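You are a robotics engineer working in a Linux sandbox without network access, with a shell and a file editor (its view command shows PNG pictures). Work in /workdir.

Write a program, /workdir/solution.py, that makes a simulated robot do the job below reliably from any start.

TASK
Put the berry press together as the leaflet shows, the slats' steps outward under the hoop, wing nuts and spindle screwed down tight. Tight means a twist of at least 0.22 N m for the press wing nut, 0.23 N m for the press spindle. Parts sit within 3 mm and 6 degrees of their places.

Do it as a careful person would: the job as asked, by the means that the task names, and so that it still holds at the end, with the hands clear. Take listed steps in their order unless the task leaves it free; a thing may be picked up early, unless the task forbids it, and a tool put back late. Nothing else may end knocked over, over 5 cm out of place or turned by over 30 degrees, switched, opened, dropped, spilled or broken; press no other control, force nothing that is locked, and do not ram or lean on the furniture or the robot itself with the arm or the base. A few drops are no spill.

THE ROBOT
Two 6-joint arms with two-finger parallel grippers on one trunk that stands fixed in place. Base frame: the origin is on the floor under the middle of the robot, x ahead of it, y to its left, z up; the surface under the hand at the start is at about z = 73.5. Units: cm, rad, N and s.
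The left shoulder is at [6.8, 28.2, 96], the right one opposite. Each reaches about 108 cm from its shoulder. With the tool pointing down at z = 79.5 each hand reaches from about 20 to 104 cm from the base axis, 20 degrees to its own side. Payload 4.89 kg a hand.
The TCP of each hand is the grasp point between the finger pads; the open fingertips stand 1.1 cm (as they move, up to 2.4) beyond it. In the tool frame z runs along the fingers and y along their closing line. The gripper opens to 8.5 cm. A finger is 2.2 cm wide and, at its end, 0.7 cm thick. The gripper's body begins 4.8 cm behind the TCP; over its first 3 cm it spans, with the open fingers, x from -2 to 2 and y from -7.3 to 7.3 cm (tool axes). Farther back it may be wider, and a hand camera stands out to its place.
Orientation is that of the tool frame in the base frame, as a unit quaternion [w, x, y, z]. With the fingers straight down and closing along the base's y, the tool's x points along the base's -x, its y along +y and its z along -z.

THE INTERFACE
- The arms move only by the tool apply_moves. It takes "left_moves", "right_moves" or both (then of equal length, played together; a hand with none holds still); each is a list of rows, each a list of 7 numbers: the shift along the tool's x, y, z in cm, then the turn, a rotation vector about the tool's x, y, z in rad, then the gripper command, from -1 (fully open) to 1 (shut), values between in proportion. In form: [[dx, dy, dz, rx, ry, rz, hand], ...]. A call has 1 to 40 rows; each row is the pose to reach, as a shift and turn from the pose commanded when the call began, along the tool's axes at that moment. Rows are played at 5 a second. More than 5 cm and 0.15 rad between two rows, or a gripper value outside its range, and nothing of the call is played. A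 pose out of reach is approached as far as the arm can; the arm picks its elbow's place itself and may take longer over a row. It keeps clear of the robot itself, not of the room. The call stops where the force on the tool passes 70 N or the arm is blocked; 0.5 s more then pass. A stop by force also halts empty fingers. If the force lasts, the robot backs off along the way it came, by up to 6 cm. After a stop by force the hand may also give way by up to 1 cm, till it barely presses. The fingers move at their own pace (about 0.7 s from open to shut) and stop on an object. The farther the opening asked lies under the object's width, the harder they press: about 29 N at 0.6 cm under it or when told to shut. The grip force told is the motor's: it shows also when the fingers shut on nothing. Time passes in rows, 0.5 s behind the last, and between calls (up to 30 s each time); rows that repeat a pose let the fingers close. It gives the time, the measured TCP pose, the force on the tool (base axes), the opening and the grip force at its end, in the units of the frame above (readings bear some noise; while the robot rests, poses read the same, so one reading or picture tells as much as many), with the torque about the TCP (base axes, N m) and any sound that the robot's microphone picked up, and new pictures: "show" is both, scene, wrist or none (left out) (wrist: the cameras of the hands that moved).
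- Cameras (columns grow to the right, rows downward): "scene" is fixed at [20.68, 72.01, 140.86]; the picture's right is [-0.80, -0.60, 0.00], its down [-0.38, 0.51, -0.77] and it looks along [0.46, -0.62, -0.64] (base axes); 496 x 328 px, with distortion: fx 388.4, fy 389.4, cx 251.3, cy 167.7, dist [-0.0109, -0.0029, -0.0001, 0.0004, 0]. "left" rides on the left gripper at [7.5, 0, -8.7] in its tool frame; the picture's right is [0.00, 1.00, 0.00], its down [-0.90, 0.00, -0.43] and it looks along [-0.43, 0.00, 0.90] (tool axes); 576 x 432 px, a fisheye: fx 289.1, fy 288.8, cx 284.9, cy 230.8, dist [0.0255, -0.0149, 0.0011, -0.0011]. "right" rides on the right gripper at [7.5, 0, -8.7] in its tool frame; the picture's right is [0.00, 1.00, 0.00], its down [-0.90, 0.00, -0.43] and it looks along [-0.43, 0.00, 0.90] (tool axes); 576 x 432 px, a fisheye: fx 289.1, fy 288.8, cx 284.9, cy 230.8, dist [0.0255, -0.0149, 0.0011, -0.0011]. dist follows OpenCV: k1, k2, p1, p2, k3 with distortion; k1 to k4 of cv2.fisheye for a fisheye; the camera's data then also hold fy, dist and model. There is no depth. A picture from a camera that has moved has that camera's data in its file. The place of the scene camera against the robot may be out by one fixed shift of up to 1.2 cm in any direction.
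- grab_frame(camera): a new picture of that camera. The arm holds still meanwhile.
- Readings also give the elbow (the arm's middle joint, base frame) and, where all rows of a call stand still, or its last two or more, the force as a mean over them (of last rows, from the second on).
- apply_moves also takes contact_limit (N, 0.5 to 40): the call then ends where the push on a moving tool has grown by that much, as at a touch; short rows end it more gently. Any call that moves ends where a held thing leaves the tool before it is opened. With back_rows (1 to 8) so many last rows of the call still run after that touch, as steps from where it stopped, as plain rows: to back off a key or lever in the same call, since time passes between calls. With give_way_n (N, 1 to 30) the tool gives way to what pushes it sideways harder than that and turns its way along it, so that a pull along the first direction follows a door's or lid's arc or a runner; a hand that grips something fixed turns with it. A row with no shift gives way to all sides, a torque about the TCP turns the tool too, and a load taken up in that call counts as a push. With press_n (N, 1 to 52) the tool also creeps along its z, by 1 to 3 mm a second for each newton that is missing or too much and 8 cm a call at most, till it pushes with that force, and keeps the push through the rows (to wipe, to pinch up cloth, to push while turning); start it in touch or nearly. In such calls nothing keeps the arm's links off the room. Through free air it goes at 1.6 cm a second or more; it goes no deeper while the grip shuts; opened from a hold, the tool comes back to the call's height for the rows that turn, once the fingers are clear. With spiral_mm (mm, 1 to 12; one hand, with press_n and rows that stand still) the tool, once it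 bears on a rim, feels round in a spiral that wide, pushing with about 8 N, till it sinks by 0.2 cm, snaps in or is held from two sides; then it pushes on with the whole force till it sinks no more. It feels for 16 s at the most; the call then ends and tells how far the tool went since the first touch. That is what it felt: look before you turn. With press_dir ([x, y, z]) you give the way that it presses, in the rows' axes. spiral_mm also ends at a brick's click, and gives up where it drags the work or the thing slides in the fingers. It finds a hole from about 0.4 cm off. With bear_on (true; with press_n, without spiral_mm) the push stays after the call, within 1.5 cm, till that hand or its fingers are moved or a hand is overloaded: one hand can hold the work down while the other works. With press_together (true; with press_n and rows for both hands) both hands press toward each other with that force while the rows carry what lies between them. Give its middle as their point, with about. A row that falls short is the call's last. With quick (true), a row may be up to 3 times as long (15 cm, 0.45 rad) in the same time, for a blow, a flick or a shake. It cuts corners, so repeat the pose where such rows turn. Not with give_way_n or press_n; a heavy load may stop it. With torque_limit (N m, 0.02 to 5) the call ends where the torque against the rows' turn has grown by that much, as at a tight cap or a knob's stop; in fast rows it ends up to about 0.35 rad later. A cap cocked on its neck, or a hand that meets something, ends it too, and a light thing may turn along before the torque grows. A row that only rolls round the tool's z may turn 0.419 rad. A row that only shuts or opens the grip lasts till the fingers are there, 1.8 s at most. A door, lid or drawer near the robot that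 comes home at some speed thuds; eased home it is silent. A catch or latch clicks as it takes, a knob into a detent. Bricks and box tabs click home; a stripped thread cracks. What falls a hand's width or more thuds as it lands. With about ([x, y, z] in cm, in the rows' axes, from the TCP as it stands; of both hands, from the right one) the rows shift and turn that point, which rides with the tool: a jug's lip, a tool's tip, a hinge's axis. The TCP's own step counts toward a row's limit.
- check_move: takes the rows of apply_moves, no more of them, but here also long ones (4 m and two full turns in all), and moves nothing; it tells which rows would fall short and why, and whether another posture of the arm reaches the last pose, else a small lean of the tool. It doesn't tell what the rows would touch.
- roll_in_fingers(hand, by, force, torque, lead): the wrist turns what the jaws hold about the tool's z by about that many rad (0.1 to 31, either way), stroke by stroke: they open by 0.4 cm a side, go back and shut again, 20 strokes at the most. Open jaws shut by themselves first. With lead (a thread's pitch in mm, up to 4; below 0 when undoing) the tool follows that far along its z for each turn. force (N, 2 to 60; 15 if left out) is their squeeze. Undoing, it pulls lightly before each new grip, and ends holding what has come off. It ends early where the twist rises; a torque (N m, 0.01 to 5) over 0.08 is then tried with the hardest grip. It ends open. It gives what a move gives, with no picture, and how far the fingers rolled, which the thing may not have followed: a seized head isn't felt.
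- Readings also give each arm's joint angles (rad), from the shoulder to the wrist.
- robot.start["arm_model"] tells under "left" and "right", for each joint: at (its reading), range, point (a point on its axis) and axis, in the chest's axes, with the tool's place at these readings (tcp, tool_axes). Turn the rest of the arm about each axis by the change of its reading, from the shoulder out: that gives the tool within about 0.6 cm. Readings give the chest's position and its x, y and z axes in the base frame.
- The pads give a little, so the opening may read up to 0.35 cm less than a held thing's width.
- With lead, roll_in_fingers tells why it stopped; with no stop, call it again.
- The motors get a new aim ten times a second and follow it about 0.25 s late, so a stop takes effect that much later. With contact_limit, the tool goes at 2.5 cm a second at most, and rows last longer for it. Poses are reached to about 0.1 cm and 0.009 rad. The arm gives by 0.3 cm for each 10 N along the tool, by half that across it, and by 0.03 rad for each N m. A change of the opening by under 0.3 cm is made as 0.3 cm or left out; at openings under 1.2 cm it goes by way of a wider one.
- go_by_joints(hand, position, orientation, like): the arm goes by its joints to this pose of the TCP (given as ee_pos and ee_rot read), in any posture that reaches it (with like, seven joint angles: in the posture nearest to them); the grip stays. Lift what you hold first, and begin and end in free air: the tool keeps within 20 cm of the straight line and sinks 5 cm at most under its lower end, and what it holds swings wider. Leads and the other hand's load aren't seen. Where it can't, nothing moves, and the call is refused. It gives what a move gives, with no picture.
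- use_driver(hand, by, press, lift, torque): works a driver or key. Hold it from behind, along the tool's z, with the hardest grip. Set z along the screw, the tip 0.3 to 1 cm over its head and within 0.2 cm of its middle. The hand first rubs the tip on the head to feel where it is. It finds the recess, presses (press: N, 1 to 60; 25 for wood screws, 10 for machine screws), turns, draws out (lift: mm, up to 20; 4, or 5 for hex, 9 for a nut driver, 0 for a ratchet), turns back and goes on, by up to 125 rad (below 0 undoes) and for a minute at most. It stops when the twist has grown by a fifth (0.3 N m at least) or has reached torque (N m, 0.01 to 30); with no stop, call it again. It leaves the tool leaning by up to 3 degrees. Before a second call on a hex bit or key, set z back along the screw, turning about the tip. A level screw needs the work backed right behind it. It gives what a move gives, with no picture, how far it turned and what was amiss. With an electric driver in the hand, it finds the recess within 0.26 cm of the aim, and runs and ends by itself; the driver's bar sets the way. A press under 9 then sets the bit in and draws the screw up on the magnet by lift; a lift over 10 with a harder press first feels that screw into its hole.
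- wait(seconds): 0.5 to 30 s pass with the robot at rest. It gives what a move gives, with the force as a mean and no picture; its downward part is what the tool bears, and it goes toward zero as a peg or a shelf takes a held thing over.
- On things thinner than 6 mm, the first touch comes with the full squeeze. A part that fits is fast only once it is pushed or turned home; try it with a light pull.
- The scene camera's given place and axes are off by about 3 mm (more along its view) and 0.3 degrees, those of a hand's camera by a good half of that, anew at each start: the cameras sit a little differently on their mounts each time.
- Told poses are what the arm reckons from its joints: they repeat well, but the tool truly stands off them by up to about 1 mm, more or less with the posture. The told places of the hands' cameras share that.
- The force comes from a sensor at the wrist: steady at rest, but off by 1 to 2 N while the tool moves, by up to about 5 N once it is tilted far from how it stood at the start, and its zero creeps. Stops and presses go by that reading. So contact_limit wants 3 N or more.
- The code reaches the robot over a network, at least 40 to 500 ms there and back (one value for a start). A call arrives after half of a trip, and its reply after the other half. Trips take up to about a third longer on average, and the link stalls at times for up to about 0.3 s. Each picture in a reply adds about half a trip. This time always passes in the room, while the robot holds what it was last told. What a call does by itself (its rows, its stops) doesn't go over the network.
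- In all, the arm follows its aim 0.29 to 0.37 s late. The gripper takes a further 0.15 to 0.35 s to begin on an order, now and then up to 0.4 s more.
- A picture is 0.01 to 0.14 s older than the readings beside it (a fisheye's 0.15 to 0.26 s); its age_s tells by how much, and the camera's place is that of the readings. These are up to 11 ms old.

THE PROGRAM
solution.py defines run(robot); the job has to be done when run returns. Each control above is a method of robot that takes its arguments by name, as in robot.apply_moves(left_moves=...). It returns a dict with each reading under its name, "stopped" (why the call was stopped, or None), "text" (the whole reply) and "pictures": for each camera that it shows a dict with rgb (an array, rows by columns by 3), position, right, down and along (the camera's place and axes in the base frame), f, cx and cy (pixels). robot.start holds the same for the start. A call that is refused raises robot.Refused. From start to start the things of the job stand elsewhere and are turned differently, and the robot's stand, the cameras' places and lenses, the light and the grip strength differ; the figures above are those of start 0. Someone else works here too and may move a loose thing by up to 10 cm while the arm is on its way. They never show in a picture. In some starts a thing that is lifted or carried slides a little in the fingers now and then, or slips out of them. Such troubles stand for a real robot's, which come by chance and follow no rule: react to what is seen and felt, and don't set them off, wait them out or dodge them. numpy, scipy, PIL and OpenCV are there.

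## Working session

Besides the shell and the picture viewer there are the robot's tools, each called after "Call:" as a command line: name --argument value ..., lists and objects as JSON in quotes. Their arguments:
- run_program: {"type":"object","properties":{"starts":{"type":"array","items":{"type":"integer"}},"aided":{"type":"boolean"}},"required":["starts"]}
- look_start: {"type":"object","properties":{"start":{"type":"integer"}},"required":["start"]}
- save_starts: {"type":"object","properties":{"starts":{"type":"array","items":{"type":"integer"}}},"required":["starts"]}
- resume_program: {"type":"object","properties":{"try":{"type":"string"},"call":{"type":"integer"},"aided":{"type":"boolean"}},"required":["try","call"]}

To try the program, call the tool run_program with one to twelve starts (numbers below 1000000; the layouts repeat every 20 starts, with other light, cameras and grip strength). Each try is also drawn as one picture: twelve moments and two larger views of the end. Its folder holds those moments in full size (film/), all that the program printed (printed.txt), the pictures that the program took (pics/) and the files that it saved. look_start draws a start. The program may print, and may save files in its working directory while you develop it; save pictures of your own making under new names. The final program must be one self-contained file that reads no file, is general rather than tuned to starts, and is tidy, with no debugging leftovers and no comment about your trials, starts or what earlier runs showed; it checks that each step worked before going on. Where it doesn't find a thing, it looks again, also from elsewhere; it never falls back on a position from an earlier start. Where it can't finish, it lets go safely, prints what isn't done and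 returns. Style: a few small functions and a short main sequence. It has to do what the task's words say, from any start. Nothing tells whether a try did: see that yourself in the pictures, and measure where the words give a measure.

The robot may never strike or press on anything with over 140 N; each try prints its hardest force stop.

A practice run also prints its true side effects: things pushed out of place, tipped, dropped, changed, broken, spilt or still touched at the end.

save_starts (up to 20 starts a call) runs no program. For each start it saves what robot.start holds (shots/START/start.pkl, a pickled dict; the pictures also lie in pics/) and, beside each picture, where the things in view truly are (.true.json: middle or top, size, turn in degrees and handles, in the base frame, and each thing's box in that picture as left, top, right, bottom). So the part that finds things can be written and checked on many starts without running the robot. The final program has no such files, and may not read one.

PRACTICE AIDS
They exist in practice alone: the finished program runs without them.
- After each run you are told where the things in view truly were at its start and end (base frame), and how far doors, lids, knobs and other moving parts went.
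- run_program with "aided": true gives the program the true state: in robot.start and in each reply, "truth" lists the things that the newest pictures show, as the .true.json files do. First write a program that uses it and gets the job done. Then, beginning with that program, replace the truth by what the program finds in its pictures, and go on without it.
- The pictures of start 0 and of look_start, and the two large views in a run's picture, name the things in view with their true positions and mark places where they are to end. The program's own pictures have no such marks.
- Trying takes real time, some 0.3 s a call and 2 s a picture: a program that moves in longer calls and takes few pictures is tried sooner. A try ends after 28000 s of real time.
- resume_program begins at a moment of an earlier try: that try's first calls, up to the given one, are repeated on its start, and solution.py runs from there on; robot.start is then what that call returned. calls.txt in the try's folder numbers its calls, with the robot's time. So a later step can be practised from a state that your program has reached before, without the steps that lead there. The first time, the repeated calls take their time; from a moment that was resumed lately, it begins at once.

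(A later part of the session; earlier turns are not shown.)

```bash
cd /workdir && cat src/d_find.py src/e_arm.py
```

```text
CELL = 0.2
LEVEL, ASLANT = [1, 1, 0.03, 0.005, 0.005, 0.3], [1, 1, 0.6, 0.15, 0.15, 0.3]


def top_map(view, corner, size, z):
    """The view laid out on a level plane: colours, edge directions (as doubled angles), visibility."""
    x, y = np.mgrid[:size[0], :size[1]] * CELL
    points = np.stack([x + corner[0], y + corner[1], np.full(size, z)], -1)
    rgb = view.colours(view.pixels(points))
    coarse = points[::4, ::4]
    seen = view.shows(coarse.reshape(-1, 3)).reshape(coarse.shape[:2]).astype(np.float32)
    dx, dy = np.gradient(rgb, axis=(0, 1))
    lines = np.stack([(dy * dy - dx * dx).sum(-1), -2 * (dx * dy).sum(-1)], -1)
    lines = cv2.GaussianBlur(lines / (norm(lines)[..., None] + 14 ** 2), (0, 0), 0.7)
    return rgb, lines.astype(np.float32), cv2.resize(seen, size[::-1])


def gathered(image, points, weights):
    """At each cell, the weighted mean of the image over a pattern of points round that cell."""
    cells = np.round(points[:, :2] / CELL).astype(int)
    half = np.abs(cells).max(0)
    kernel = np.zeros(2 * half + 1, np.float32)
    np.add.at(kernel, tuple((cells + half).T), weights)
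    return cv2.filter2D(image, -1, kernel, borderType=cv2.BORDER_CONSTANT)


def is_apart(part, frame, others):
    """Whether the part could lie there without being inside one of the other bodies."""
    return (gap_to(others, put(frame, [part.shape.heart])) > 0.3
            and gap_to(others, put(frame, part.shape.points[::9])) > -0.6)


def likeness(part, rest, views, corner, size):
    """At each cell, how well the resting part's outline from above and its colours show, and at what turn."""
    points, directions = part.shape.edges(rest, np.array([0.01, 0.02, 500]))
    spots = put(rest, [spot for spot, _ in part.spots])
    heights = np.r_[points[:, 2], spots[:, 2]]
    layers = np.round((heights - heights.max()) / 0.9)
    lines, paints = {}, {}
    for layer in set(layers):
        maps = [top_map(view, corner, size, corner[2] + heights[layers == layer].mean()) for view in views]
        cover = np.maximum(sum(seen for _, _, seen in maps), 1)
        lines[layer] = sum(found * (seen / cover)[..., None] for _, found, seen in maps)
        for colour in {colour for _, colour in part.spots}:
            paints[layer, colour] = sum(colour(rgb) * seen for rgb, _, seen in maps) / cover
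    best, best_yaw = np.zeros(size, np.float32), np.zeros(size)
    turns = part.turns if lean_of(rest) < 0.1 else 1
    for yaw in np.arange(0, 2 * PI / turns, min(0.26, 1.0 / norm(points[:, :2]).max())):
        turn, outline, paint = pose(turn=Z * yaw), 0, 0
        doubled = (put(turn, directions) @ [1, 1j, 0]) ** 2 / norm(directions) / norm(directions).sum()
        for layer in set(layers[:len(points)]):
            chosen = layers[:len(points)] == layer
            for k, weights in enumerate((doubled.real, doubled.imag)):
                outline += gathered(lines[layer][..., k], put(turn, points[chosen]), weights[chosen])
        for spot, layer, (_, colour) in zip(put(turn, spots), layers[len(points):], part.spots):
            paint += np.roll(paints[layer, colour], -np.round(spot[:2] / CELL).astype(int), (0, 1))
        score = outline * (paint / len(spots)) ** 2
        best_yaw[score > best] = yaw
        best = np.maximum(best, score)
    return best, best_yaw


def likely_poses(part, rest, area, others, earlier):
    """Where in the area the part shows best; with earlier views, where it shows better than in those."""
    views, middle, extent = area
    corner, size = middle - [*extent, 0], tuple(int(2 * e / CELL) for e in extent)
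    best, best_yaw = likeness(part, rest, views, corner, size)
    if earlier:
        best = best - cv2.dilate(likeness(part, rest, earlier, corner, size)[0], np.ones((3, 3)))
    peaks = np.argwhere((best == cv2.dilate(best, np.ones((5, 5)))) & (best > 0.03))
    frames = [pose(corner + [*(peak * CELL), 0], Z * best_yaw[tuple(peak)]) @ rest
              for peak in peaks[np.argsort(-best[tuple(peaks.T)])[:150]]]
    return [frame for frame in frames if is_apart(part, frame, others)]


def colour_share(part, frame, views, blockers=()):
    """The share of the part's visible spots that have their colour."""
    spots, shares = put(frame, [spot for spot, _ in part.spots]), []
    for view in views:
        found = zip(part.spots, view.colours(view.pixels(spots)), view.shows(spots, blockers))
        shares += [colour(rgb) for (_, colour), rgb, seen in found if seen]
    return np.mean(shares) if shares else 0.0


def weakest_share(part, frame, views, blockers):
    """The share of the part's edges that show, in the direction where that is least."""
    shown, whole = np.zeros((2, 2)), 2 * np.eye(2)
    for view in views:
        rows, misses, weights = edge_equations(view, part.shape, frame, np.eye(4), 2, blockers)
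        normals = unit(rows[:, :2])
        shown += normals.T * weights * np.exp(-(misses / 1.2) ** 2) @ normals
        whole += normals.T @ normals
    return np.linalg.eigvals(np.linalg.solve(whole, shown)).real.min()


def ranked(fits):
    return sorted(fits, key=lambda entry: -entry[1])


def likeliest(fits):
    return ranked(fits)[0]


def locate(part, guess, views, blockers=(), retries=0):
    """The part's pose near a guess, and a score from its edges and colours. A slat is tried each way round.
    What stands on its foot is taken to stand level."""
    stands = lean_of(guess) < 0.03 and part not in (HOOP, BEAM, SPINDLE)
    slack = LEVEL if stands else ASLANT
    frame, score = fit(part.shape, guess, views, slack, blockers, retries=retries)
    if part is SLAT:
        frame, score = likeliest(fit(part.shape, end @ turn, views, slack, blockers, retries=min(retries, 1))
                                 for end in part.either_end(frame) for turn in around(2))
    score = min(score, weakest_share(part, frame, views, blockers) + 0.15)
    return frame, score * colour_share(part, frame, views, blockers)


def detect(part, area, count=1, others=(), earlier=()):
    """Places clear of the other bodies where the part shows, as (pose, score), the best first.
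    The area is given by its views, its middle and its half sides. With earlier views of it, the part
    is also sought as it may have fallen, and what showed there already counts for less."""
    views, kept, heart = area[0], [], part.shape.heart
    guesses = [guess for rest in [*part.rests, *(part.falls if earlier else ())]
               for guess in likely_poses(part, rest, area, others, earlier)[:1 + 4 * count]]
    for frame, score in ranked(locate(part, guess, views, others) for guess in guesses):
        if score > 0.2 and len(kept) <= count and all(norm(put(frame, heart) - put(k, heart)) > 2.2 for k, _ in kept):
            frame, score = locate(part, frame, views, others, retries=3)
            if earlier:
                old = fit(part.shape, frame, earlier, LEVEL)[1] * colour_share(part, frame, earlier)
                score -= max(0, old - 0.25)
            kept.append((frame, score * is_apart(part, frame, others)))
    return ranked(kept)


# ---------------------------------------------------------------- the arms

OPEN = 8.5
DOWN = pose(turn=Y * PI)
FULL_STRETCH, FULL_ROLL = 80.8, 2.95


class Arm:
    """One arm with its gripper and camera. aim is the pose last commanded, tool the one measured."""

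    def __init__(self, robot, side):
        self.robot, self.side = robot, side
        model = robot.start["arm_model"][side]
        points = np.array(model["point"])
        self.shoulder = points[0] + robot.start["chest position"]
        self.sidestep = (model["tcp"] - points[0]) @ model["axis"][1]
        self.mount, self.width, self.load = np.zeros(6), OPEN, None
        self.read(robot.start)
        self.aim = self.tool

    def read(self, reply):
        w, *xyz = reply[f"{self.side}_ee_rot"]
        self.tool = pose(reply[f"{self.side}_ee_pos"], Rotation.from_quat([*xyz, w]).as_rotvec())
        self.opening = reply[f"{self.side}_opening"]
        self.force = np.array(reply[f"{self.side}_contact_force"])
        self.moment = np.array(reply[f"{self.side}_moment"])

    def posture(self, position, axis):
        """The axis of the wrist's middle joint, and how far the arm is stretched."""
        wrist = position - 24.2 * axis - self.shoulder
        heading = np.arctan2(wrist[1], wrist[0]) - np.arcsin(np.clip(self.sidestep / norm(wrist[:2]), -1, 1))
        across = np.array([-np.sin(heading), np.cos(heading), 0])
        ahead = unit(np.cross(axis, across))
        return ahead, norm(wrist - 10 * ahead - self.sidestep * across)

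    def strain(self, tool):
        """0 for an easy pose, rising toward the arm's limits, infinite beyond them."""
        stretch = self.posture(tool[:3, 3], tool[:3, 2])[1]
        sideways = abs(np.cross(Z, unit((tool[:3, 3] - self.shoulder) * [1, 1, 0])) @ tool[:3, 2])
        roll = abs(self.roll(tool))
        if stretch > FULL_STRETCH or stretch < 22 or roll > FULL_ROLL or sideways > 0.8:
            return np.inf
        return max(0, stretch - 78.5) * 0.5 + max(0, roll - 2.4) * 2 + 0.05 * roll

    def roll(self, tool):
        """The last joint's angle at this pose."""
        ahead = self.posture(tool[:3, 3], tool[:3, 2])[0]
        return np.arctan2(-tool[:3, 1] @ ahead, -tool[:3, 0] @ ahead)

    def rolled(self, position, axis, roll):
        """The tool's pose with this place and direction, and the last joint at this angle."""
        ahead, tool = self.posture(position, axis)[0], pose(position)
        tool[:3, :3] = np.array([-ahead, np.cross(ahead, axis), axis]).T
        return tool @ pose(turn=-Z * roll)

    def line(self, start, end, pace=4.5):
        """Poses along a straight line, near enough for rows; the last joint stays within its range."""
        a, b = (np.r_[tool[:3, 3], tool[:3, 2], self.roll(tool)] for tool in (start, end))
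        count = 1
        while True:
            path = [self.rolled(v[:3], unit(v[3:6]), v[6]) for v in np.linspace(a, b, count + 1)]
            steps = np.array([offset(*pair) for pair in zip(path, path[1:])])
            excess = max(norm(steps[:, :3]).max() / pace, norm(steps[:, 3:]).max() / 0.145)
            if excess <= 1:
                return path[1:]
            count = int(count * excess) + 1

    def play(self, path, **limits):
        """Moves along the poses; gives why the move was stopped, or None."""
        for first in range(0, len(path), 40):
            piece, hand = path[first:first + 40], 1 - 2 * self.width / OPEN
            rows = [[*map(float, offset(np.eye(4), inv(self.aim) @ tool)), float(hand)] for tool in piece]
            reply = self.robot.apply_moves(**{f"{self.side}_moves": rows}, **limits)
            self.read(reply)
            lag = offset(self.tool, piece[-1])
            arrived = not reply["stopped"] and "press_n" not in limits and norm(lag[:3]) < 0.6
            self.aim = piece[-1] if arrived else self.tool
            if self.load and self.opening < 0.3:
                name, self.load = self.load.part.name, None
                raise Trouble(f"the {name} slipped out of the fingers")
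            if reply["stopped"]:
                return reply["stopped"]
        return None

    def move(self, *goals, pace=4.5, settle=0, **limits):
        """Goes to each goal in turn, in straight lines."""
        path = [self.aim]
        for goal in goals:
            path += self.line(path[-1], goal, pace) + [goal]
        return self.play(path[1:-1] + path[-1:] * settle, **limits)

    def twist(self, point, angle, sink=0.0, pace=0.4, **limits):
        """Turns the hand clockwise about the upright line through the point."""
        pivot = pose(point)
        return self.play([pivot @ pose(-Z * sink * share, -Z * angle * share) @ inv(pivot) @ self.aim
                          for share in np.linspace(0, 1, int(abs(angle) / pace) + 2)[1:]], **limits)

    def grip(self, width):
        if abs(width - self.width) > 0.05:
            self.width = float(np.clip(width, 0, OPEN))
            self.play([self.aim] * 3)

    def look(self):
        picture = self.robot.grab_frame(camera=self.side)["pictures"][self.side]
        return View(picture, self.tool, self.opening, self.mount)
```

```bash
cd /workdir && cat src/f_bench.py src/g_pick.py
```

```text
# ---------------------------------------------------------------- the bench

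SURE = 0.4
WRIST = Shape(Prism(ring(4, 12), -26, -8, gap=1), Prism(rect(5.5, 11, -2.5, 2.5), -12.5, -7.8, gap=0.7),
              Prism(rect(-6, -3, -2.5, 2.5), -12.7, -7.6, gap=0.7))
FINGERTIPS = np.c_[rect(-1.1, 1.1, -5, 5), np.full(4, 2.45)]
LEAFLET_ZONE = Shape(Prism([[12, -1], [40, -1], [40, 30], [24, 30]], -28, 24, UPRIGHT, 3))


class Thing:
    """A part with its pose: on the bench, or in the tool frame while it is held."""

    def __init__(self, part, frame):
        self.part, self.frame = part, frame


class Bench:
    """Both arms and all that is known: the base's pose (mat is its first one), the pose on the base of
    each step's part once it is fitted, the loose things, their stands, and where a pick has failed."""

    def __init__(self, robot):
        self.arms = [Arm(robot, "left"), Arm(robot, "right")]
        self.base, self.mat, self.fitted = None, None, {}
        self.loose, self.stands, self.misses, self.first_areas = [], [], [], []

    def open_steps(self):
        return [step for step in range(len(STEPS)) if step not in self.fitted]

    def press(self):
        return [(BASE.shape, self.base)] + [(STEPS[step][0].shape, self.base @ place)
                                            for step, place in self.fitted.items()]

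    def bodies(self, but=None):
        return self.press() + [(thing.part.shape, thing.frame) for thing in self.loose if thing is not but]

    def raised(self, tool, load=None):
        """The pose, lifted if need be till the hand and its load pass over everything."""
        ceiling = max(put(frame, shape.points)[:, 2].max() for shape, frame in self.press()) + 1.2
        points = [FINGERTIPS, WRIST.points] + ([put(load.frame, load.part.shape.points)] if load else [])
        return moved(tool, Z * max(0, ceiling - put(tool, np.vstack(points))[:, 2].min()))

    def clearance(self, tool, opening, bodies):
        """The least gap between the hand and the bodies, here and on the way down to here."""
        gaps, near = [9.0], bodies + self.stands + [(LEAFLET_ZONE, self.mat)]
        near = [body for body in near if body[0].distance(body[1], put(tool, [[0, 0, -6]]))[0] < 16]
        for shape in (hand_shape(opening), WRIST) if near else ():
            others = np.vstack([put(frame, other.points[::2]) for other, frame in near])
            gaps.append(gap_to(near, put(tool, shape.points[::3])))
            gaps += [shape.distance(moved(tool, Z * rise), others).min() for rise in (0, 3, 6)]
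        return min(gaps)

    def pose_cost(self, arm, tool, opening, load, bodies):
        """How awkward it is to bring the hand down to this pose; infinite where it can't be done."""
        cost = max(arm.strain(tool), arm.strain(self.raised(tool, load)))
        wrist = put(tool, -Z * 24.2) - 10 * arm.posture(tool[:3, 3], tool[:3, 2])[0]
        if cost == np.inf or min(wrist[2] - 8, put(tool, WRIST.points)[:, 2].min()) < self.base[2, 3] + 1:
            return np.inf
        gap = self.clearance(tool, opening, bodies)
        return cost + 3 * lean_of(tool @ DOWN) ** 2 + 4 * max(0, 0.8 - gap) + 100 * max(0, 0.1 - gap)

    def travel(self, arm, goal):
        """Takes the hand up, across and down to the goal, with the other arm out of the way."""
        for other in self.arms:
            if other is not arm:
                self.park(other)
        self.cross(arm, goal)

    def park(self, arm):
        rest = pose(arm.shoulder * [1, 1.1, 1] + [40, 0, 10]) @ DOWN
        if norm(offset(arm.aim, rest)) > 1:
            self.cross(arm, rest)

    def cross(self, arm, goal):
        up, over = self.raised(arm.aim, arm.load), self.raised(goal, arm.load)
        level = [self.raised(tool, arm.load) for tool in arm.line(up, over, 4)]
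        stop = arm.play(arm.line(arm.aim, up) + [up] + level + [over] + arm.line(over, goal, 3) + [goal])
        if stop:
            raise Trouble(f"the {arm.side} arm {stop}")
        if norm(offset(arm.aim, arm.tool)[:3]) > 0.15:
            arm.aim = moved(arm.aim, offset(arm.aim, arm.tool)[:3])

    def look_from(self, arm, point, roll=0.0):
        """A view with the open hand over the point, or as near to it as the arm reaches."""
        while arm.posture(point, -Z)[1] > 78:
            point = point + unit((arm.shoulder - point) * [1, 1, 0])
        arm.width = OPEN
        self.travel(arm, arm.rolled(point, -Z, roll))
        return arm.look()

    def nearer_arm(self, point):
        return min(self.arms, key=lambda arm: norm(point - arm.shoulder))

    def find_base(self):
        """Finds the base from where the hands are, else from other places high over the table."""
        middle = np.array([66, 0, 74.4])
        for shift in (None, 0, -12, 12):
            for arm in self.arms if shift is not None else ():
                arm.move(at_height(arm.aim, 110), pose([58 + shift, 0.45 * arm.shoulder[1], 110]) @ DOWN, settle=1)
            found = detect(BASE, ([arm.look() for arm in self.arms], middle, (28, 32)))
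            DBG('find base', [round(float(s), 2) for _, s in found])
            if found and found[0][1] > 0.42:
                self.base = pose(found[0][0][:3, 3], Z * wrap(yaw_of(found[0][0]), PI))
                return
        raise Trouble("the base was not found")

    def calibrate(self, arm):
        """Measures the camera's mount, and the base with it, from views at four turns of the wrist."""
        for height in (22, 25, 28):
            views = [self.look_from(arm, put(self.base, Z * height), roll) for roll in (-2.3, -0.75, 0.75, 2.3)]
            arm.mount[:] = 0
            frame, score = fit_mount(views, locate(BASE, self.base, views, retries=2)[0])
            DBG('calibrated', arm.side, arm.mount, frame, score)
            if score > 0.5:
                self.base = pose(frame[:3, 3], Z * yaw_of(frame))
                return
        raise Trouble(f"the {arm.side} camera could not be calibrated")

    def view_press(self):
        """Looks down on the press from three sides; gives that area."""
        arm = self.nearer_arm(self.base[:3, 3])
        views = [self.look_from(arm, put(self.base, Z * 25), roll) for roll in (-2.1, 0, 2.1)]
        self.refresh_base(views, arm)
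        return views, self.base[:3, 3], (20, 20)

    def perched(self, part, views):
        """Fits of the part as it would stand on the way down into an open place."""
        turns = [pose(turn=Z * yaw) for yaw in np.arange(0, PI, 0.3 if part.lead else PI)]
        guesses = [[self.base @ moved(place, Z * height) @ turn for turn in turns for height in np.arange(0, depth, 0.9)]
                   for other, place, depth in (STEPS[step] for step in self.open_steps()) if other is part]
        firsts = [likeliest(fit(part.shape, guess, views, ASLANT, self.press()) for guess in group) for group in guesses]
        return [locate(part, frame, views, self.press(), retries=3) for frame, _ in firsts]

    def view_mat(self, attempt):
        """Looks over both halves of the mat, at each attempt from other places; gives the two areas."""
        shift = put(pose(turn=Z * 2.4 * attempt), X * min(2 * attempt, 8))
        return [([self.look_from(arm, put(self.mat, shift + [x, side * y, 25]), side * roll)
                  for x, y, roll in ((-9, 20, 0), (-2, 28, 2.6), (6, 37, 0))],
                 put(self.mat, [-4.5, side * 28, 0]), (32, 38)) for arm, side in zip(self.arms, (1, -1))]

    def strays(self, part, areas):
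        """Fits of the part where it has come to lie since the start: on the mat, the table or the press."""
        found = self.perched(part, areas[2][0])
        for (views, middle, extent), first, levels in zip(areas, self.first_areas, ((0, -0.9), (0, -0.9), (0, 2.6, 4))):
            for level in levels:
                found += detect(part, (views, middle + Z * level, extent), 1, self.bodies(), first[0])
        return found

    def survey(self, areas, attempt):
        """Finds the parts that are still to be fitted, the large ones first; each attempt seeks farther round."""
        wanted = [STEPS[step][0] for step in self.open_steps()] + [CUP]
        self.loose = []
        for part in filter(wanted.count, (BEAM, HOOP, PLUNGER, PILLAR, SPINDLE, NUT, SLAT, CUP)):
            count = wanted.count(part)
            found = [entry for views, middle, _ in areas[:2]
                     for entry in detect(part, (views, middle, (16 + attempt / 2, 28 + attempt)), count, self.bodies())]
            if attempt and part is wanted[0]:
                found += self.strays(part, areas)
            found = [(frame, score - 0.1 * sum(norm(put(frame, part.shape.heart) - miss) < 2 for miss in self.misses))
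                     for frame, score in found]
            DBG('survey', part.name, sorted([round(float(s), 2) for _, s in found])[::-1][:count + 2])
            for frame, score in ranked(found):
                if count and score > SURE and is_apart(part, frame, self.bodies()[len(self.press()):]):
                    DBG('   at', inv(self.base) @ frame, score) if attempt and part is wanted[0] else None
                    self.loose.append(Thing(part, frame))
                    count -= 1

    def refresh_base(self, views, arm):
        """Measures the base anew in views from close by."""
        held = [(arm.load.part.shape, arm.tool @ arm.load.frame)] if arm.load else []
        for retries in (0, 6):
            frame, score = fit(BASE.shape, self.base, views, [0.5, 0.5, 0.001, 1e-4, 1e-4, 0.05],
                               self.bodies()[1:] + held, retries=retries)
            DBG('  base', offset(self.base, frame), score)
            if score > 0.4:
                self.base = frame
                return
        raise Trouble("the base is not where it was")


# ---------------------------------------------------------------- picking

PICK_ROOM, RELEASE_ROOM = 1.8, 0.7


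def cheapest(options):
    return min(options, key=lambda option: option[0], default=(np.inf, None))


def hand_on(part, frame, hold, width):
    """The tool's pose for a hold, lifted if need be to keep the fingertips off the mat."""
    tips = np.c_[rect(-1.1, 1.1, -width / 2, width / 2), np.full(4, tip_reach(width))]
    sunk = put(frame, part.shape.points)[:, 2].min() + 0.15 - put(frame @ hold, tips)[:, 2].min()
    return moved(frame @ hold, Z * max(0, sunk))


def best_target(bench, arm, load, width, targets, bodies):
    return cheapest((bench.pose_cost(arm, target @ inv(load.frame), width + RELEASE_ROOM, load, bodies)
                     + 5 * (lean_of(target) > 0.1), target) for target in targets)


def plan_carry(bench, things, holds, targets, surcharge=0):
    """The easiest way to bring one of the things to one of the target poses:
    (cost, arm, thing, the thing's pose, the hold on it, its width there)."""
    options, part = [], things[0].part
    for hold, width, cost in sorted(holds, key=lambda entry: entry[2]):
        load, cost = Thing(part, inv(hold)), cost + surcharge
        for arm in bench.arms if cost < cheapest(options)[0] + 0.5 else ():
            pick_cost, *choice = cheapest(
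                (bench.pose_cost(arm, hand_on(part, frame, hold, width), width + PICK_ROOM, load, bench.bodies(thing))
                 - 0.01 * norm(frame[:3, 3] - bench.base[:3, 3]), thing, frame)
                for thing in things for end in part.either_end(thing.frame) for frame in part.alike(end))
            if cost + pick_cost < cheapest(options)[0]:
                place_cost = best_target(bench, arm, load, width, targets, bench.bodies(choice[0]))[0]
                options.append((cost + pick_cost + place_cost, arm, *choice, hold, width))
    return cheapest(options)


def sight(bench, arm, thing, frame, hold, width):
    """Brings the hand over the thing, looking at it on the way; tells whether it lies as was thought."""
    part, views = thing.part, []
    tool = hand_on(part, frame, hold, width)
    hover = moved(tool, Z * (put(frame, part.shape.points)[:, 2].max() + 1.5 - put(tool, FINGERTIPS)[:, 2].min()))
    arm.width = width + PICK_ROOM
    bench.travel(arm, bench.raised(moved(hover, Z * 5)))
    views.append(arm.look())
    arm.move(hover, pace=3, settle=1)
    views.append(arm.look())
    thing.frame, score = locate(part, frame, views, bench.bodies(thing), retries=3)
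    DBG('sight', part.name, arm.side, thing.frame, offset(frame, thing.frame), score)
    if score < SURE:
        bench.misses.append(put(frame, part.shape.heart))
        raise Trouble(f"the {part.name} is not where it was")
    return norm(offset(frame, thing.frame)[3:]) < 0.3


def pick(bench, arm, thing, hold, width):
    """Grips the thing under the hand and lifts it."""
    part, tool = thing.part, hand_on(thing.part, thing.frame, hold, width)
    arm.move(at_height(tool, arm.aim[2, 3] - 1))
    for force in (6, 8):
        if not arm.move(tool, pace=0.4, contact_limit=force) or offset(tool, arm.tool)[2] < 0.3:
            break
    short = offset(tool, arm.tool)[2]
    if short < 0.5:
        arm.grip(0)
    DBG('  gripped', offset(tool, arm.tool), arm.opening, arm.force)
    if short >= 0.5 or abs(arm.opening + 0.1 - width) > 0.4:
        bench.misses.append(put(thing.frame, part.shape.heart))
        raise Trouble(f"the fingers missed the {part.name}")
    bench.loose.remove(thing)
    arm.load = Thing(part, inv(moved(tool, Z * short)) @ thing.frame)
    if arm.move(moved(arm.aim, Z * 3.5), pace=0.5, settle=1, contact_limit=7) and part.lead:
        arm.load = None
        raise Trouble(f"the {part.name} is stuck")
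    measure_load(bench, arm, arm.look())


def measure_load(bench, arm, view):
    """Measures how the held part sits between the pads, where it may have slid."""
    part = arm.load.part
    (frame, score), (slipped, better) = (
        fit(part.shape, view.tool @ arm.load.frame, [view], slack, bench.bodies(), view.tool @ pose(Z * 1.5), retries=3)
        for slack in ([0.03, 0.03, 0.03, 0.003, 0.002, 0.003], [0.5, 0.03, 0.25, 0.01, 0.15, 0.01]))
    DBG('  slip?', offset(arm.load.frame, inv(view.tool) @ slipped), better)
    if better > score + 0.06:
        frame, score = slipped, better
    DBG('  held', offset(arm.load.frame, inv(view.tool) @ frame), score, arm.opening)
    if score < 0.2:
        raise Trouble(f"the {part.name} does not sit in the fingers as it should")
    arm.load.frame = inv(view.tool) @ frame
```

```bash
cd /workdir && cat src/h_place.py src/i_job.py src/debug.py; cat build.py resume.py dev.py
```

```text
# ---------------------------------------------------------------- placing

# The hoop's way onto the slats: its shift toward its low side, its height over its seat, its tilt.
HOOP_WAY = [(0, 2.6, 0), (0.4, 2.8, 0.17), (0.4, 1.1, 0.17), (-0.35, 1.2, 0.17), (-0.35, 0.45, 0), (0, 0.4, 0)]


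def line_up(bench, arm, place):
    """Brings the held part to a pose on the base, by sight; gives the tool's pose there."""
    bench.travel(arm, bench.raised(bench.base @ place @ inv(arm.load.frame), arm.load))
    for _ in range(4):
        view = arm.look()
        measure_load(bench, arm, view)
        bench.refresh_base([view], arm)
        miss = offset(arm.tool @ arm.load.frame, bench.base @ place)
        DBG('  miss', miss, 'lag', offset(arm.aim, arm.tool))
        goal = bench.base @ place @ inv(arm.load.frame)
        if norm(miss[:3]) < 0.15 and norm(miss[3:]) < 0.02:
            break
        arm.move(at_height(goal, max(arm.aim[2, 3], goal[2, 3] + 0.8)), goal, pace=3, settle=1)
    return goal


def lower(arm, seat, height, force):
    """Lets the load down to a height over its seat, slowly at the end; gives the height it got to."""
    goal = moved(seat, Z * height)
    near = moved(goal, Z * min(1.2, offset(goal, arm.aim)[2]))
    arm.play(arm.line(arm.aim, near, 0.45) + arm.line(near, goal, 0.13), contact_limit=force)
    DBG('  lowered', offset(seat @ arm.load.frame, arm.tool @ arm.load.frame), arm.force, arm.moment)
    return offset(seat, arm.tool)[2]


def enter(bench, arm, place, depth):
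    """Starts the held part into its place; where it lands on the rim, it tries close beside.
    Gives the tool's pose with the part seated."""
    hover = line_up(bench, arm, moved(place, Z * (depth + 0.8)))
    sidesteps = [np.zeros(3)] + [put(turn, Y * r) for r, n in ((0.1, 4), (0.19, 8), (0.28, 8)) for turn in around(n)]
    for sidestep in sidesteps:
        seat = moved(hover, (bench.base @ place)[:3, :3] @ sidestep - Z * (depth + 0.8))
        arm.move(moved(seat, Z * (depth + 0.6)))
        if lower(arm, seat, depth - 0.6, 4) < depth - 0.42:
            return seat
    raise Trouble(f"the {arm.load.part.name} does not go into its place")


def insert(bench, arm, place, depth):
    seat = enter(bench, arm, place, depth)
    if not any(lower(arm, seat, -0.35, force) < 0.25 for force in (8, 10, 12)):
        raise Trouble(f"the {arm.load.part.name} does not go all the way down")


def hook_on_hoop(bench, arm, place):
    """Hooks the tilted hoop over one half of the slats, draws it back over the other half and levels it.
    Where it catches, it goes back the same way and tries with another side low."""
    for eighths in (7, 9, 1, -1):
        line_up(bench, arm, moved(place, Z * HOOP_WAY[0][1]))
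        seat, low = bench.base @ place, put(pose(turn=Z * (yaw_of(bench.base) + eighths * PI / 8)), X)
        way = [moved(seat, low * shift + Z * height, np.cross(Z, low) * tilt) @ inv(arm.load.frame)
               for shift, height, tilt in HOOP_WAY]
        caught = next((k for k in range(1, len(way)) if arm.move(way[k], pace=0.2, contact_limit=4)), None)
        DBG('  hooked', caught, offset(seat, arm.tool @ arm.load.frame), arm.force, arm.moment)
        if not caught:
            lower(arm, seat @ inv(arm.load.frame), -0.05, 4)
            return
        arm.move(*way[caught - 1::-1], pace=0.2)
    raise Trouble("the hoop does not go over the slats")


def let_go(arm):
    arm.load = None
    arm.grip(arm.opening + 0.15 + RELEASE_ROOM)
    arm.move(arm.aim @ pose(-Z * 4.5), pace=1.5, settle=1)


def check_place(bench, step, views, least):
    """Notes and tells whether the step's part shows in its place, with at least this score."""
    part, place, _ = STEPS[step]
    bench.fitted.pop(step, None)
    slack = [0.2, 0.2, 0.2, 0.01, 0.01, 0.3] if part.lead else [0.4, 0.4, 0.3, 0.05, 0.05, 0.05]
    frame, score = likeliest(fit(part.shape, bench.base @ place @ pose(turn=Z * yaw), views, slack, bench.press(), retries=2)
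                             for yaw in np.arange(0, PI, 0.3 if part.lead else PI))
    miss = put(frame, part.shape.heart) - put(bench.base @ place, part.shape.heart)
    DBG('  placed', step, part.name, miss, np.degrees(lean_of(frame)), score, colour_share(part, frame, views, bench.press()))
    if score > least and norm(miss[:2]) < 0.35 and abs(miss[2]) < 0.45 and lean_of(frame) < 0.07:
        bench.fitted[step] = inv(bench.base) @ frame if part.lead else place
    return step in bench.fitted


# ---------------------------------------------------------------- screwing

TIGHT = 0.34


def tighten(arm, axis, idle):
    """Turns on in small steps; tells whether the twist has reached the aim."""
    while arm.roll(arm.aim) > -2.85:
        arm.twist(axis, 0.05)
        twist = arm.moment[2] - idle
        DBG('  twist', twist, arm.roll(arm.tool), arm.opening)
        if twist > TIGHT:
            return True
    return False


def regrip(arm, part, axis, height):
    """Opens wide, takes the wrist half a turn back, and grips the part on its thread again."""
    hold, width, _ = part.holds[0]
    arm.load = None
    arm.grip(2 * norm(part.shape.points[:, :2]).max() + 1.1)
    arm.aim = arm.tool
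    arm.move(arm.rolled(axis + Z * (height + hold[2, 3]), -Z, arm.roll(arm.aim)))
    arm.twist(axis, -PI)
    idle = arm.force, arm.moment[2]
    arm.grip(0)
    if abs(arm.opening + 0.1 - width) > 0.4:
        raise Trouble(f"the fingers missed the {part.name}")
    return idle


def screw_down(bench, arm, place, depth):
    """Sets the held part on its thread and turns it, half a turn at a time, till it is tight."""
    part, axis = arm.load.part, (bench.base @ place)[:3, 3]
    wound = arm.rolled(axis, -Z, 2.7) @ arm.load.frame
    seat = enter(bench, arm, pose(place[:3, 3], Z * (yaw_of(wound) - yaw_of(bench.base))), depth)
    idle_force, idle_twist, axis = arm.force, arm.moment[2], (seat @ arm.load.frame)[:3, 3]
    lower(arm, seat, 0, 4)
    arm.twist(axis, arm.roll(arm.aim) + PI / 2, pace=0.145, press_n=4, torque_limit=0.15)
    height = offset(seat, arm.tool)[2]
    for _ in range(int(2 * height / part.lead) + 8):
        DBG('  stroke', height, arm.tool[2, 3] - seat[2, 3], arm.force - idle_force, arm.moment, arm.opening)
        axis = axis + (arm.force - idle_force) * [0.007, 0.007, 0]
        idle_force, idle_twist = regrip(arm, part, axis, height)
        height = max(0.1, height - part.lead / 2)
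        pace = 0.4 if height > 0.22 + part.lead / 2 else 0.145
        stop = arm.twist(axis, arm.roll(arm.aim) + PI / 2, part.lead / 2, pace, torque_limit=0.12)
        if stop and tighten(arm, axis, idle_twist):
            return
    raise Trouble(f"the {part.name} does not get tight")


# ---------------------------------------------------------------- the job

def stopovers(bench, part, attitudes, but=None):
    """Free places on the mat before the base where the part can be put down, turned like one of the attitudes."""
    frames = []
    for attitude in attitudes:
        rest = moved(attitude, -put(attitude, part.shape.heart))
        rest = moved(rest, -Z * put(rest, part.shape.points)[:, 2].min())
        frames += [pose([-15, y, 0]) @ turn @ rest for y in (-8, 0, 8) for turn in around(8)]
    return [bench.mat @ frame for frame in frames if put(frame, part.shape.points)[:, 0].min() > -21
            and gap_to(bench.bodies(but), put(bench.mat @ frame, part.shape.points[::5])) > 1]


def standing_places(bench, part, but=None):
    """Where the part can be stood up: the spindle loosely in the beam, the others on the mat.
    The squat ones also right themselves from a lean."""
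    if part is SPINDLE:
        return [bench.base @ pose(Z * 12.5) @ turn for turn in around(16)]
    leans = {NUT: both_ways(X * 0.5), PLUNGER: both_ways(Y * 0.5)}.get(part, [])
    return stopovers(bench, part, [np.eye(4)] + [pose(turn=lean) for lean in leans], but)


def set_down(bench, arm):
    """Puts the held part down, standing if it can be, else turned as it is."""
    load, part = arm.load, arm.load.part
    cost, target = best_target(bench, arm, load, arm.opening, standing_places(bench, part), bench.bodies())
    if cost > 30:
        targets = stopovers(bench, part, [arm.tool @ load.frame])
        cost, target = best_target(bench, arm, load, arm.opening, targets, bench.bodies())
    DBG('set down', part.name, cost, target)
    if cost == np.inf:
        raise Trouble(f"there is no room to put the {part.name} down")
    seat = target @ inv(load.frame)
    if target[2, 3] > bench.base[2, 3] + 10:
        seat = enter(bench, arm, inv(bench.base) @ target, 2.8)
    else:
        bench.travel(arm, moved(seat, Z * 2))
    any(lower(arm, seat, -1, force) < 0.3 for force in (3, 4))
    frame = arm.tool @ load.frame
    bench.loose.append(Thing(part, frame if lean_of(frame) > 0.7 else pose(target[:3, 3], Z * yaw_of(frame))))
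    let_go(arm)


def plan_fetch(bench, part, place):
    """Plans to take a part straight to its place, else to stand it up first, else to shift it into the open.
    Gives the plan, and whether it leads to the place."""
    things = [thing for thing in bench.loose if thing.part is part]
    if not things:
        raise Trouble(f"no {part.name} was found")
    direct = plan_carry(bench, things, part.holds, [bench.base @ place @ turn for turn in around(4 if part.lead else part.turns)])
    plan, holds = direct, [*part.holds, *part.spare_holds]
    for thing in things:
        if plan[0] > 10:
            plan = cheapest([plan, plan_carry(bench, [thing], holds, standing_places(bench, part, thing), 8)])
        if plan[0] > 25:
            plan = cheapest([plan, plan_carry(bench, [thing], holds, stopovers(bench, part, [thing.frame], thing), 20)])
    DBG('PLAN', part.name, plan[0], plan is direct, plan[1] and plan[1].side, *plan[4:])
    if plan[0] > 70:
        raise Trouble(f"no hand gets at the {part.name}")
    return plan[1:], plan is direct


def fetch(bench, part, place):
    """Gets a part into a hand that can fit it; gives that arm."""
    for _ in range(6):
        (arm, thing, frame, hold, width), is_direct = plan_fetch(bench, part, place)
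        if sight(bench, arm, thing, frame, hold, width):
            pick(bench, arm, thing, hold, width)
            if is_direct:
                return arm
            set_down(bench, arm)
    raise Trouble(f"no hand gets a good hold of the {part.name}")


def do_step(bench, step):
    part, place, depth = STEPS[step]
    arm = fetch(bench, part, place)
    if part.lead:
        screw_down(bench, arm, place, depth)
    else:
        cost, target = best_target(bench, arm, arm.load, arm.opening, part.alike(bench.base @ place), bench.bodies())
        if part is HOOP:
            hook_on_hoop(bench, arm, inv(bench.base) @ target)
        else:
            insert(bench, arm, inv(bench.base) @ target, depth)
    let_go(arm)
    bench.fitted[step], views = place, [arm.look()]
    bench.refresh_base(views, arm)
    if not check_place(bench, step, views, 0.45) and not check_place(bench, step, bench.view_press()[0], 0.3):
        raise Trouble(f"the {part.name} does not sit in its place")


def free_hands(bench):
    for arm in bench.arms:
        if arm.load:
            set_down(bench, arm)
        elif arm.width == 0:
            let_go(arm)


def get_bearings(bench):
    bench.find_base()
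    for arm in bench.arms:
        bench.calibrate(arm)
    bench.mat = bench.base
    press = bench.view_press()
    bench.first_areas = bench.view_mat(0) + [press]
    bench.survey(bench.first_areas, 0)
    bench.stands = [(STANDS[thing.part], thing.frame) for thing in bench.loose if thing.part in STANDS]


def take_stock(bench, attempt):
    """After a trouble: sees anew what sits on the press, and where the other parts lie."""
    free_hands(bench)
    press = bench.view_press()
    current = STEPS[bench.open_steps()[0]][0]
    for step, (part, _, _) in enumerate(STEPS):
        if not part.lead and (part is current or (part, current) == (SLAT, HOOP)):
            check_place(bench, step, press[0], 0.3 if step in bench.fitted else 0.5)
    bench.survey(bench.view_mat(attempt) + [press], attempt)


def run(robot):
    bench = Bench(robot)
    for attempt in range(14):
        try:
            if not bench.first_areas:
                get_bearings(bench)
            else:
                take_stock(bench, attempt)
            for step in bench.open_steps():
                do_step(bench, step)
        except (Trouble, robot.Refused) as trouble:
            print(f"Trouble: {trouble}")
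            DBG('TROUBLE', trouble)
        if not bench.open_steps():
            break
    try:
        free_hands(bench)
        for arm in bench.arms:
            bench.park(arm)
    except (Trouble, robot.Refused) as trouble:
        print(f"Trouble: {trouble}")
    missing = [STEPS[step][0].name for step in bench.open_steps()]
    print(f"Not fitted: {', '.join(missing)}." if missing else "The press is put together.")



import pickle, time, traceback
np.set_printoptions(precision=2, suppress=True, linewidth=220)
_LOG, _VIEWS, _STATES, _N = [], [], {}, {'calls': 0, 't': 0, 'truth': None, 'bench': None}
def _fmt(x):
    if isinstance(x, np.ndarray) and x.shape == (4, 4):
        return f"{x[:3,3].round(2)}r{np.degrees(Rotation.from_matrix(x[:3,:3]).as_euler('ZYX')).round(1)}"
    if isinstance(x, np.ndarray) and x.shape == (6,): return f"{x[:3].round(2)}d{np.degrees(x[3:]).round(1)}"
    if isinstance(x, (float, np.floating)): return f"{x:.2f}"
    return str(x)
def DBG(*a):
    line = f"c{_N['calls']} v{len(_VIEWS)-1} " + ' '.join(' '.join(map(_fmt, a)).split()).replace('[ ', '[').replace(' ]', ']')
    open('log.txt', 'a').write(line + '\n')
def _state(b):
    names = {v: k for k, v in globals().items() if isinstance(v, Part)}
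    return dict(base=b.base.tolist(), mat=None if b.mat is None else b.mat.tolist(), fitted={k: f.tolist() for k, f in b.fitted.items()},
                stands=[('SLAT' if s is STANDS[SLAT] else 'PILLAR', f.tolist()) for s, f in b.stands], loose=[(names[t.part], t.frame.tolist()) for t in b.loose],
                arms=[dict(mount=a.mount.tolist(), width=a.width, aim=a.aim.tolist(), load=a.load and (names[a.load.part], a.load.frame.tolist())) for a in b.arms])
def _restore(b, s):
    b.base = np.array(s['base']); b.mat = np.array(s.get('mat') or s['base'])
    b.fitted = {k: np.array(f) for k, f in (s['fitted'].items() if isinstance(s['fitted'], dict) else enumerate(f for _, f in s['fitted']))}
    b.stands = [(STANDS[globals()[n]], np.array(f)) for n, f in s.get('stands', [])]
    b.loose = [Thing(globals()[n], np.array(f)) for n, f in s['loose']]
    for a, d in zip(b.arms, s['arms']):
        a.mount[:] = d['mount']; a.width = d['width']; a.aim = np.array(d['aim'])
        a.load = d['load'] and Thing(globals()[d['load'][0]], np.array(d['load'][1]))
class _Spy:
    def __init__(s, robot): s._r = robot; s.start = robot.start; s.Refused = robot.Refused
    def __getattr__(s, name):
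        def call(**kw):
            b = _N['bench']
            if b is not None and getattr(b, 'base', None) is not None: _STATES[_N['calls']] = _state(b)
            r = getattr(s._r, name)(**kw)
            _N['calls'] += 1
            if r.get('truth'): _N['truth'] = r['truth']
            if name != 'grab_frame':
                extra = [l for l in r['text'].splitlines() if not l.startswith(('t:', 'left_', 'right_', 'chest', 'left joints', 'right joints')) and 'changed by as much as was asked' not in l]
                if extra: DBG('TEXT', extra)
                side = 'left' if 'left_moves' in kw or kw.get('hand') == 'left' else 'right'
                open('calls_log.txt', 'a').write(f"c{_N['calls']} t{r.get('t')} {name} {side} n{len(kw.get(side+'_moves', []))} { {k: v for k, v in kw.items() if 'moves' not in k} } p{r.get(side+'_ee_pos')} q{r.get(side+'_joint angles', [0])[-1]} f{r.get(side+'_contact_force')} m{r.get(side+'_moment')} o{r.get(side+'_opening')} g{r.get(side+'_finger_force')} {(r.get('stopped') or '')[:70]}\n")
            return r
        return call
_look = Arm.look
def _look2(self):
    v = _look(self)
    _VIEWS.append(dict(side=self.side, told=v.told, tool=v.tool, opening=self.opening, mount=self.mount, call=_N['calls']))
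    return v
Arm.look = _look2
_init = Bench.__init__
def _init2(self, robot): _N['bench'] = self; _init(self, robot)
Bench.__init__ = _init2
_main = run
def run(robot):
    t = time.time(); c = time.process_time()
    try: _main(_Spy(robot))
    except Exception: DBG('CRASH', traceback.format_exc()); raise
    finally:
        DBG('END real', time.time() - t, 'cpu', time.process_time() - c)
        if _N['bench'] is not None and getattr(_N['bench'], 'base', None) is not None: _STATES[_N['calls']] = _state(_N['bench'])
        pickle.dump(dict(views=_VIEWS, states=_STATES), open('dbg.pkl', 'wb'))
import sys,glob
mode=sys.argv[1]
s=''.join(open(f).read() for f in sorted(glob.glob('/workdir/src/[a-z]_*.py')))
if mode=='final':
    s=''.join(l for l in s.splitlines(True) if not l.strip().startswith('DBG(')).rstrip()+'\n'
else:
    s+=open('/workdir/src/debug.py').read()
    for f in sys.argv[2:]: s+=open(f).read()
compile(s,'solution.py','exec')
open('/workdir/solution.py','w').write(s); print(len(s.splitlines()),'lines')
"""python3 resume.py TRY CALL body.py : builds a dev solution that restores the bench state and runs body (def main(bench))"""
import sys,pickle,subprocess
d,call,body=sys.argv[1],int(sys.argv[2]),sys.argv[3]
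S=pickle.load(open(f'/workdir/runs/{d}/dbg.pkl','rb'))['states']
st=S[max(k for k in S if k<=call)]
open('/tmp/_x.py','w').write(f"\n_ST={st!r}\n"+open(body).read()+f"\ndef _main(robot):\n    _N['calls']={call}\n    bench=Bench(robot); _restore(bench,_ST); main(bench)\n")
subprocess.run(['python3','/workdir/build.py','dev','/tmp/_x.py'])
import glob,os,sys,json,pickle,time
from vis import load,mont,plane,grid
for f in sorted(glob.glob('/workdir/src/[a-z]_*.py')): exec(compile(open(f).read(),f,'exec'))
np.set_printoptions(precision=3,suppress=True,linewidth=200)
CAM={'left':[7.45,0.025,-8.79],'right':[7.53,-0.16,-8.655]}
def mkview(path,opening=8.5,mount=None):
    c=load(path); side='left' if 'left' in os.path.basename(path) else 'right'
    v=View(c,np.eye(4),opening,np.zeros(6) if mount is None else mount)
    M=pose(CAM[side]); M[:3,:3]=np.array([[0,1,0],[-0.9029,0,-0.4299],[-0.4299,0,0.9029]]).T
    v.tool=v.told@inv(M); v.raw=c; return v
def overlay(v,items,blockers=(),size=500,margin=12,draw=True):
    pts=[]
    for sh,fr in items:
        p,_=sh.edges(fr,v.camera[:3,3]); pts.append(v.pixels(p[v.shows(p,blockers)]))
    px=np.vstack(pts)
    if not len(px): return np.zeros((size,size,3),np.uint8)
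    c=(px.min(0)+px.max(0))/2; s=size/((px.max(0)-px.min(0)).max()+2*margin)
    im=cv2.warpAffine(np.clip(v.rgb,0,255).astype(np.uint8),np.array([[-s,0,size/2+s*c[0]],[0,-s,size/2+s*c[1]]]),(size,size),flags=cv2.INTER_CUBIC)
    if draw:
        for q in (c-px)*s+size/2: cv2.circle(im,(int(q[0]*16),int(q[1]*16)),14,(0,255,60),-1,cv2.LINE_AA,4)
    return im
def measure(make,par,frame,views,slack,free=None,blockers=(),calibrate=False,reaches=(4,3,2,2,2,1.5,1.5)):
    """fit shape parameters together with the pose"""
    par=dict(par); free=free or list(par); guess=frame
    for reach in reaches:
        sh=make(**par); A=[];B=[];W=[]
        dS=[]
        for k in free:
            for e in (1e-4,-1e-4):
                s2=make(**{**par,k:par[k]+e}).samples
                if len(s2)==len(sh.samples): dS.append((s2[:,0]-sh.samples[:,0])/e); break
        from scipy.spatial import cKDTree
        tree=cKDTree(sh.samples[:,0])
        for v in views:
            rows,m,w=edge_equations(v,sh,frame,pose(frame[:3,3]),reach,blockers)
            idx=tree.query(put(inv(frame),v.match(sh,frame,reach,blockers)[0]))[1]
            A.append(np.c_[rows,np.stack([np.sum(rows[:,:3]*(d[idx]@frame[:3,:3].T),1) for d in dS],1)]);B.append(m);W.append(w)
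        A=np.vstack(A);B=np.concatenate(B);W=np.concatenate(W)
        K=np.diag(np.r_[slack,np.array([.3]*3+[.006]*3)*(1 if calibrate else 1e-4),[0.3]*len(free)]**-2.)
        gone=np.r_[offset(guess,frame),views[0].mount*calibrate,np.zeros(len(free))];x=np.zeros(len(K))
        for sc in (reach,reach/2,reach/3,reach/4):
            Wt=A.T*W/(1+((B-A@x)/sc)**2)**2; x=np.linalg.solve(Wt@A+K,Wt@B-K@gone)
        frame=moved(frame,x[:3],x[3:6]); views[0].mount+=x[6:12]*calibrate
        for k,d in zip(free,x[12:]): par[k]+=d
    print({k:round(float(v),3) for k,v in par.items()},show(frame),'mount',views[0].mount)
    return par,frame
def show(f): return f"{f[:3,3].round(2)} rot {np.degrees(Rotation.from_matrix(f[:3,:3]).as_euler('ZYX')).round(1)}"
def DBG(*a): print(*[show(x) if isinstance(x,np.ndarray) and x.shape==(4,4) else x for x in a])
class Run:
    """a dev try: views and states by index"""
    def __init__(s,d):
        s.d=d; D=pickle.load(open(glob.glob(d+'/**/dbg.pkl',recursive=True)[0],'rb')); s.views,s.states=D['views'],D['states']
        s.files=[f for f in sorted(glob.glob(d+'/pics/*.png'),key=lambda f:int(os.path.basename(f).split('_')[0])) if 'scene' not in f][-len(s.views):]
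    def view(s,i):
        m=s.views[i]; c=load(s.files[i]); assert np.allclose(c['position'],m['told'][:3,3],atol=.02)
        v=View(c,m['tool'],m['opening'],m['mount']); v.raw=c; return v
    def bench(s,call):
        st=s.states[max(k for k in s.states if k<=call)]; b=fake_bench(0)
        _restore(b,st)
        return b
def fake_bench(i):
    class R: start=pickle.load(open(f'/workdir/shots/{i}/start.pkl','rb'))
    return Bench(R)
_d=open('/workdir/src/debug.py').read(); exec(_d[_d.index('def _restore'):_d.index('class _Spy')])
```

```bash
cd /workdir/runs && ls | tail -20; grep -n "" 028_start6/log.txt | awk -F'[: ]' '{c=substr($2,2)+0; if (c>=300 && c<=335) print}' | cut -c1-230; echo; sed -n '/^c30[5-9] /,/^c326 /p' 028_start6/calls_log.txt | cut -c1-220
```

```text
015_start0
016_start0
017_start0
018_start0
019_start0
020_start0
021_start1
021_start2
021_start3
021_start4
021_start5
021_start6
022_start1
023_start1
024_start1
025_start1
026_start1
027_start1
028_start19
028_start6
225:c301 v83 base [-0. 0.02 -0.]d[0. 0. -0.1] 0.68
226:c301 v83 placed 7 slat [-0.09 0.03 -0.07] 1.47 0.75 1.00
227:c301 v83 PLAN hoop 0.58 True left [6.9 -0. 2.6]r[180. 0. 180.] 1.20
228:c305 v85 sight hoop left [48.61 34.4 74.89]r[71.2 -3.5 3.6] [0.03 0.05 0.07]d[0.3 -0.6 0.] 0.54
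229:c308 v85 gripped [0.01 -0.1 0.02]d[-0.3 0.1 0.1] 1.20 [-0.4 0.1 1.2]
230:c310 v86 slip? [-0.09 0. 0.05]d[-0. 0. 0.] 0.52
231:c310 v86 held [-0.04 -0. 0.01]d[-0. -0. 0.] 0.47 1.20
232:c312 v87 slip? [-0.07 0.01 0.04]d[-0.2 0.4 -0.] 0.55
233:c312 v87 held [-0.03 0.01 0.02]d[-0. -0. 0.] 0.52 1.20
234:c312 v87 base [0.06 0.03 0.]d[0. -0. 0.5] 0.70
235:c312 v87 miss [0. 0.08 -5.22]d[0.3 0.1 0.5] lag [0. 0. 0.]d[-0.3 -0. -0.]
236:c314 v88 slip? [-0.03 -0.03 0.05]d[0. 0.2 -0.2] 0.50
237:c314 v88 held [-0.01 -0.02 0.03]d[0. -0. -0.1] 0.49 1.20
238:c314 v88 base [0. -0.03 -0.]d[-0. 0. -0.] 0.64
239:c314 v88 miss [-0.03 0.03 0.04]d[0.2 0.3 -0.2] lag [0. -0.02 0.02]d[-0.2 -0.3 0.]
240:c319 v88 hooked None [-0.02 -0.05 0.37]d[-0.3 -0.3 0.2] [-0.2 0.8 0.] [-0.09 -0.14 0.01]
241:c320 v88 lowered [-0.06 -0.06 0.28]d[-0. -0. 0.3] [-0.7 0.8 -1.3] [-0.09 -0.08 0.02]
242:c323 v89 base [0. 0.01 0.]d[-0. 0. 0.] 0.65
243:c323 v89 placed 8 hoop [-0.39 -0.7 -0.21] 3.56 0.60 0.88
244:c329 v92 base [-0.04 -0.01 0.]d[0. -0. -0.] 0.68
245:c329 v92 placed 8 hoop [-0.41 -0.68 -0.22] 4.32 0.58 0.83
246:c329 v92 TROUBLE the hoop does not sit in its place
247:c335 v95 base [-0.01 0.01 -0.]d[-0. -0. -0.1] 0.69
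248:c335 v95 placed 0 slat [-0.08 -0. -0.06] 0.52 0.59 1.00
249:c335 v95 placed 1 slat [0.03 -0.6 -0.04] 2.45 0.57 0.96
250:c335 v95 placed 2 slat [0.2 -0.14 0.06] 4.13 0.54 1.00
251:c335 v95 placed 3 slat [-0.22 0.03 0.09] 2.81 0.58 0.95
252:c335 v95 placed 4 slat [0.07 0.24 0.13] 4.63 0.46 0.59
253:c335 v95 placed 5 slat [-0.06 -0.11 0.11] 1.74 0.71 1.00
254:c335 v95 placed 6 slat [0.07 -0.16 -0.01] 1.56 0.57 1.00
255:c335 v95 placed 7 slat [-0.02 -0.08 0.03] 1.59 0.57 1.00
256:c335 v95 placed 8 hoop [-0.37 -0.65 -0.27] 2.48 0.50 0.80

c306 t669.6 apply_moves left n1 {} p[50.92, 40.61, 80.08] q1.021 f[-0.2, 0.3, 1.3] m[-0.08, -0.03, 0.0] o3.0 g0.0 
c307 t671.5 apply_moves left n6 {'contact_limit': 6} p[50.94, 40.61, 77.93] q1.021 f[0.0, 0.5, 1.2] m[-0.09, 0.01, 0.02] o3.0 g0.1 
c308 t673.5 apply_moves left n3 {} p[50.95, 40.62, 77.93] q1.021 f[-0.4, 0.1, 1.2] m[-0.11, 0.04, -0.03] o1.2 g31.0 
c309 t676.0 apply_moves left n9 {'contact_limit': 7} p[50.88, 40.66, 81.46] q1.023 f[-0.4, 0.7, -1.0] m[-0.03, -0.1, -0.01] o1.2 g30.9 
c311 t680.8 apply_moves left n18 {} p[64.92, 8.6, 94.42] q0.295 f[-0.5, 0.9, -1.3] m[-0.14, -0.15, -0.01] o1.2 g31.2 
c313 t683.0 apply_moves left n5 {} p[64.93, 8.71, 89.21] q0.302 f[-0.2, 0.7, -0.4] m[-0.07, -0.1, 0.01] o1.2 g30.6 
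c315 t685.9 apply_moves left n8 {'contact_limit': 4} p[64.01, 9.08, 90.5] q0.297 f[-0.3, 1.5, -1.0] m[-0.22, -0.12, -0.04] o1.2 g31.0 
c316 t688.4 apply_moves left n9 {'contact_limit': 4} p[64.04, 9.03, 88.72] q0.297 f[-0.4, 1.4, -0.8] m[-0.18, -0.12, -0.02] o1.2 g30.9 
c317 t689.9 apply_moves left n4 {'contact_limit': 4} p[64.75, 8.81, 88.86] q0.297 f[-0.7, 1.7, -1.3] m[-0.25, -0.16, -0.03] o1.2 g31.2 
c318 t692.7 apply_moves left n10 {'contact_limit': 4} p[65.25, 8.59, 87.11] q0.3 f[-0.9, 0.8, 0.9] m[-0.14, -0.04, -0.04] o1.2 g31.2 
c319 t693.8 apply_moves left n2 {'contact_limit': 4} p[64.88, 8.69, 87.02] q0.302 f[-0.2, 0.8, 0.0] m[-0.09, -0.14, 0.01] o1.2 g30.7 
c320 t695.6 apply_moves left n5 {'contact_limit': 4} p[64.86, 8.68, 86.89] q0.304 f[-0.7, 0.8, -1.3] m[-0.09, -0.08, 0.02] o1.2 g30.5 stopped in row 5 (left hand): the force on the tool changed by as much
c321 t697.1 apply_moves left n3 {} p[64.86, 8.67, 86.9] q0.304 f[-0.5, 0.0, 0.7] m[-0.09, -0.05, 0.0] o2.04 g0.0 
c322 t698.6 apply_moves left n4 {} p[64.9, 8.7, 91.43] q0.304 f[-0.2, 0.8, 0.4] m[-0.11, -0.04, 0.0] o2.04 g0.0 
c324 t704.4 apply_moves left n22 {} p[58.12, 8.91, 99.35] q-2.108 f[-0.5, 0.9, 0.9] m[-0.12, -0.07, -0.01] o8.52 g0.1 
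c326 t709.3 apply_moves left n20 {} p[58.13, 8.86, 99.31] q-0.007 f[-0.2, 0.2, 0.8] m[-0.03, -0.03, -0.01] o8.52 g0.1 
```

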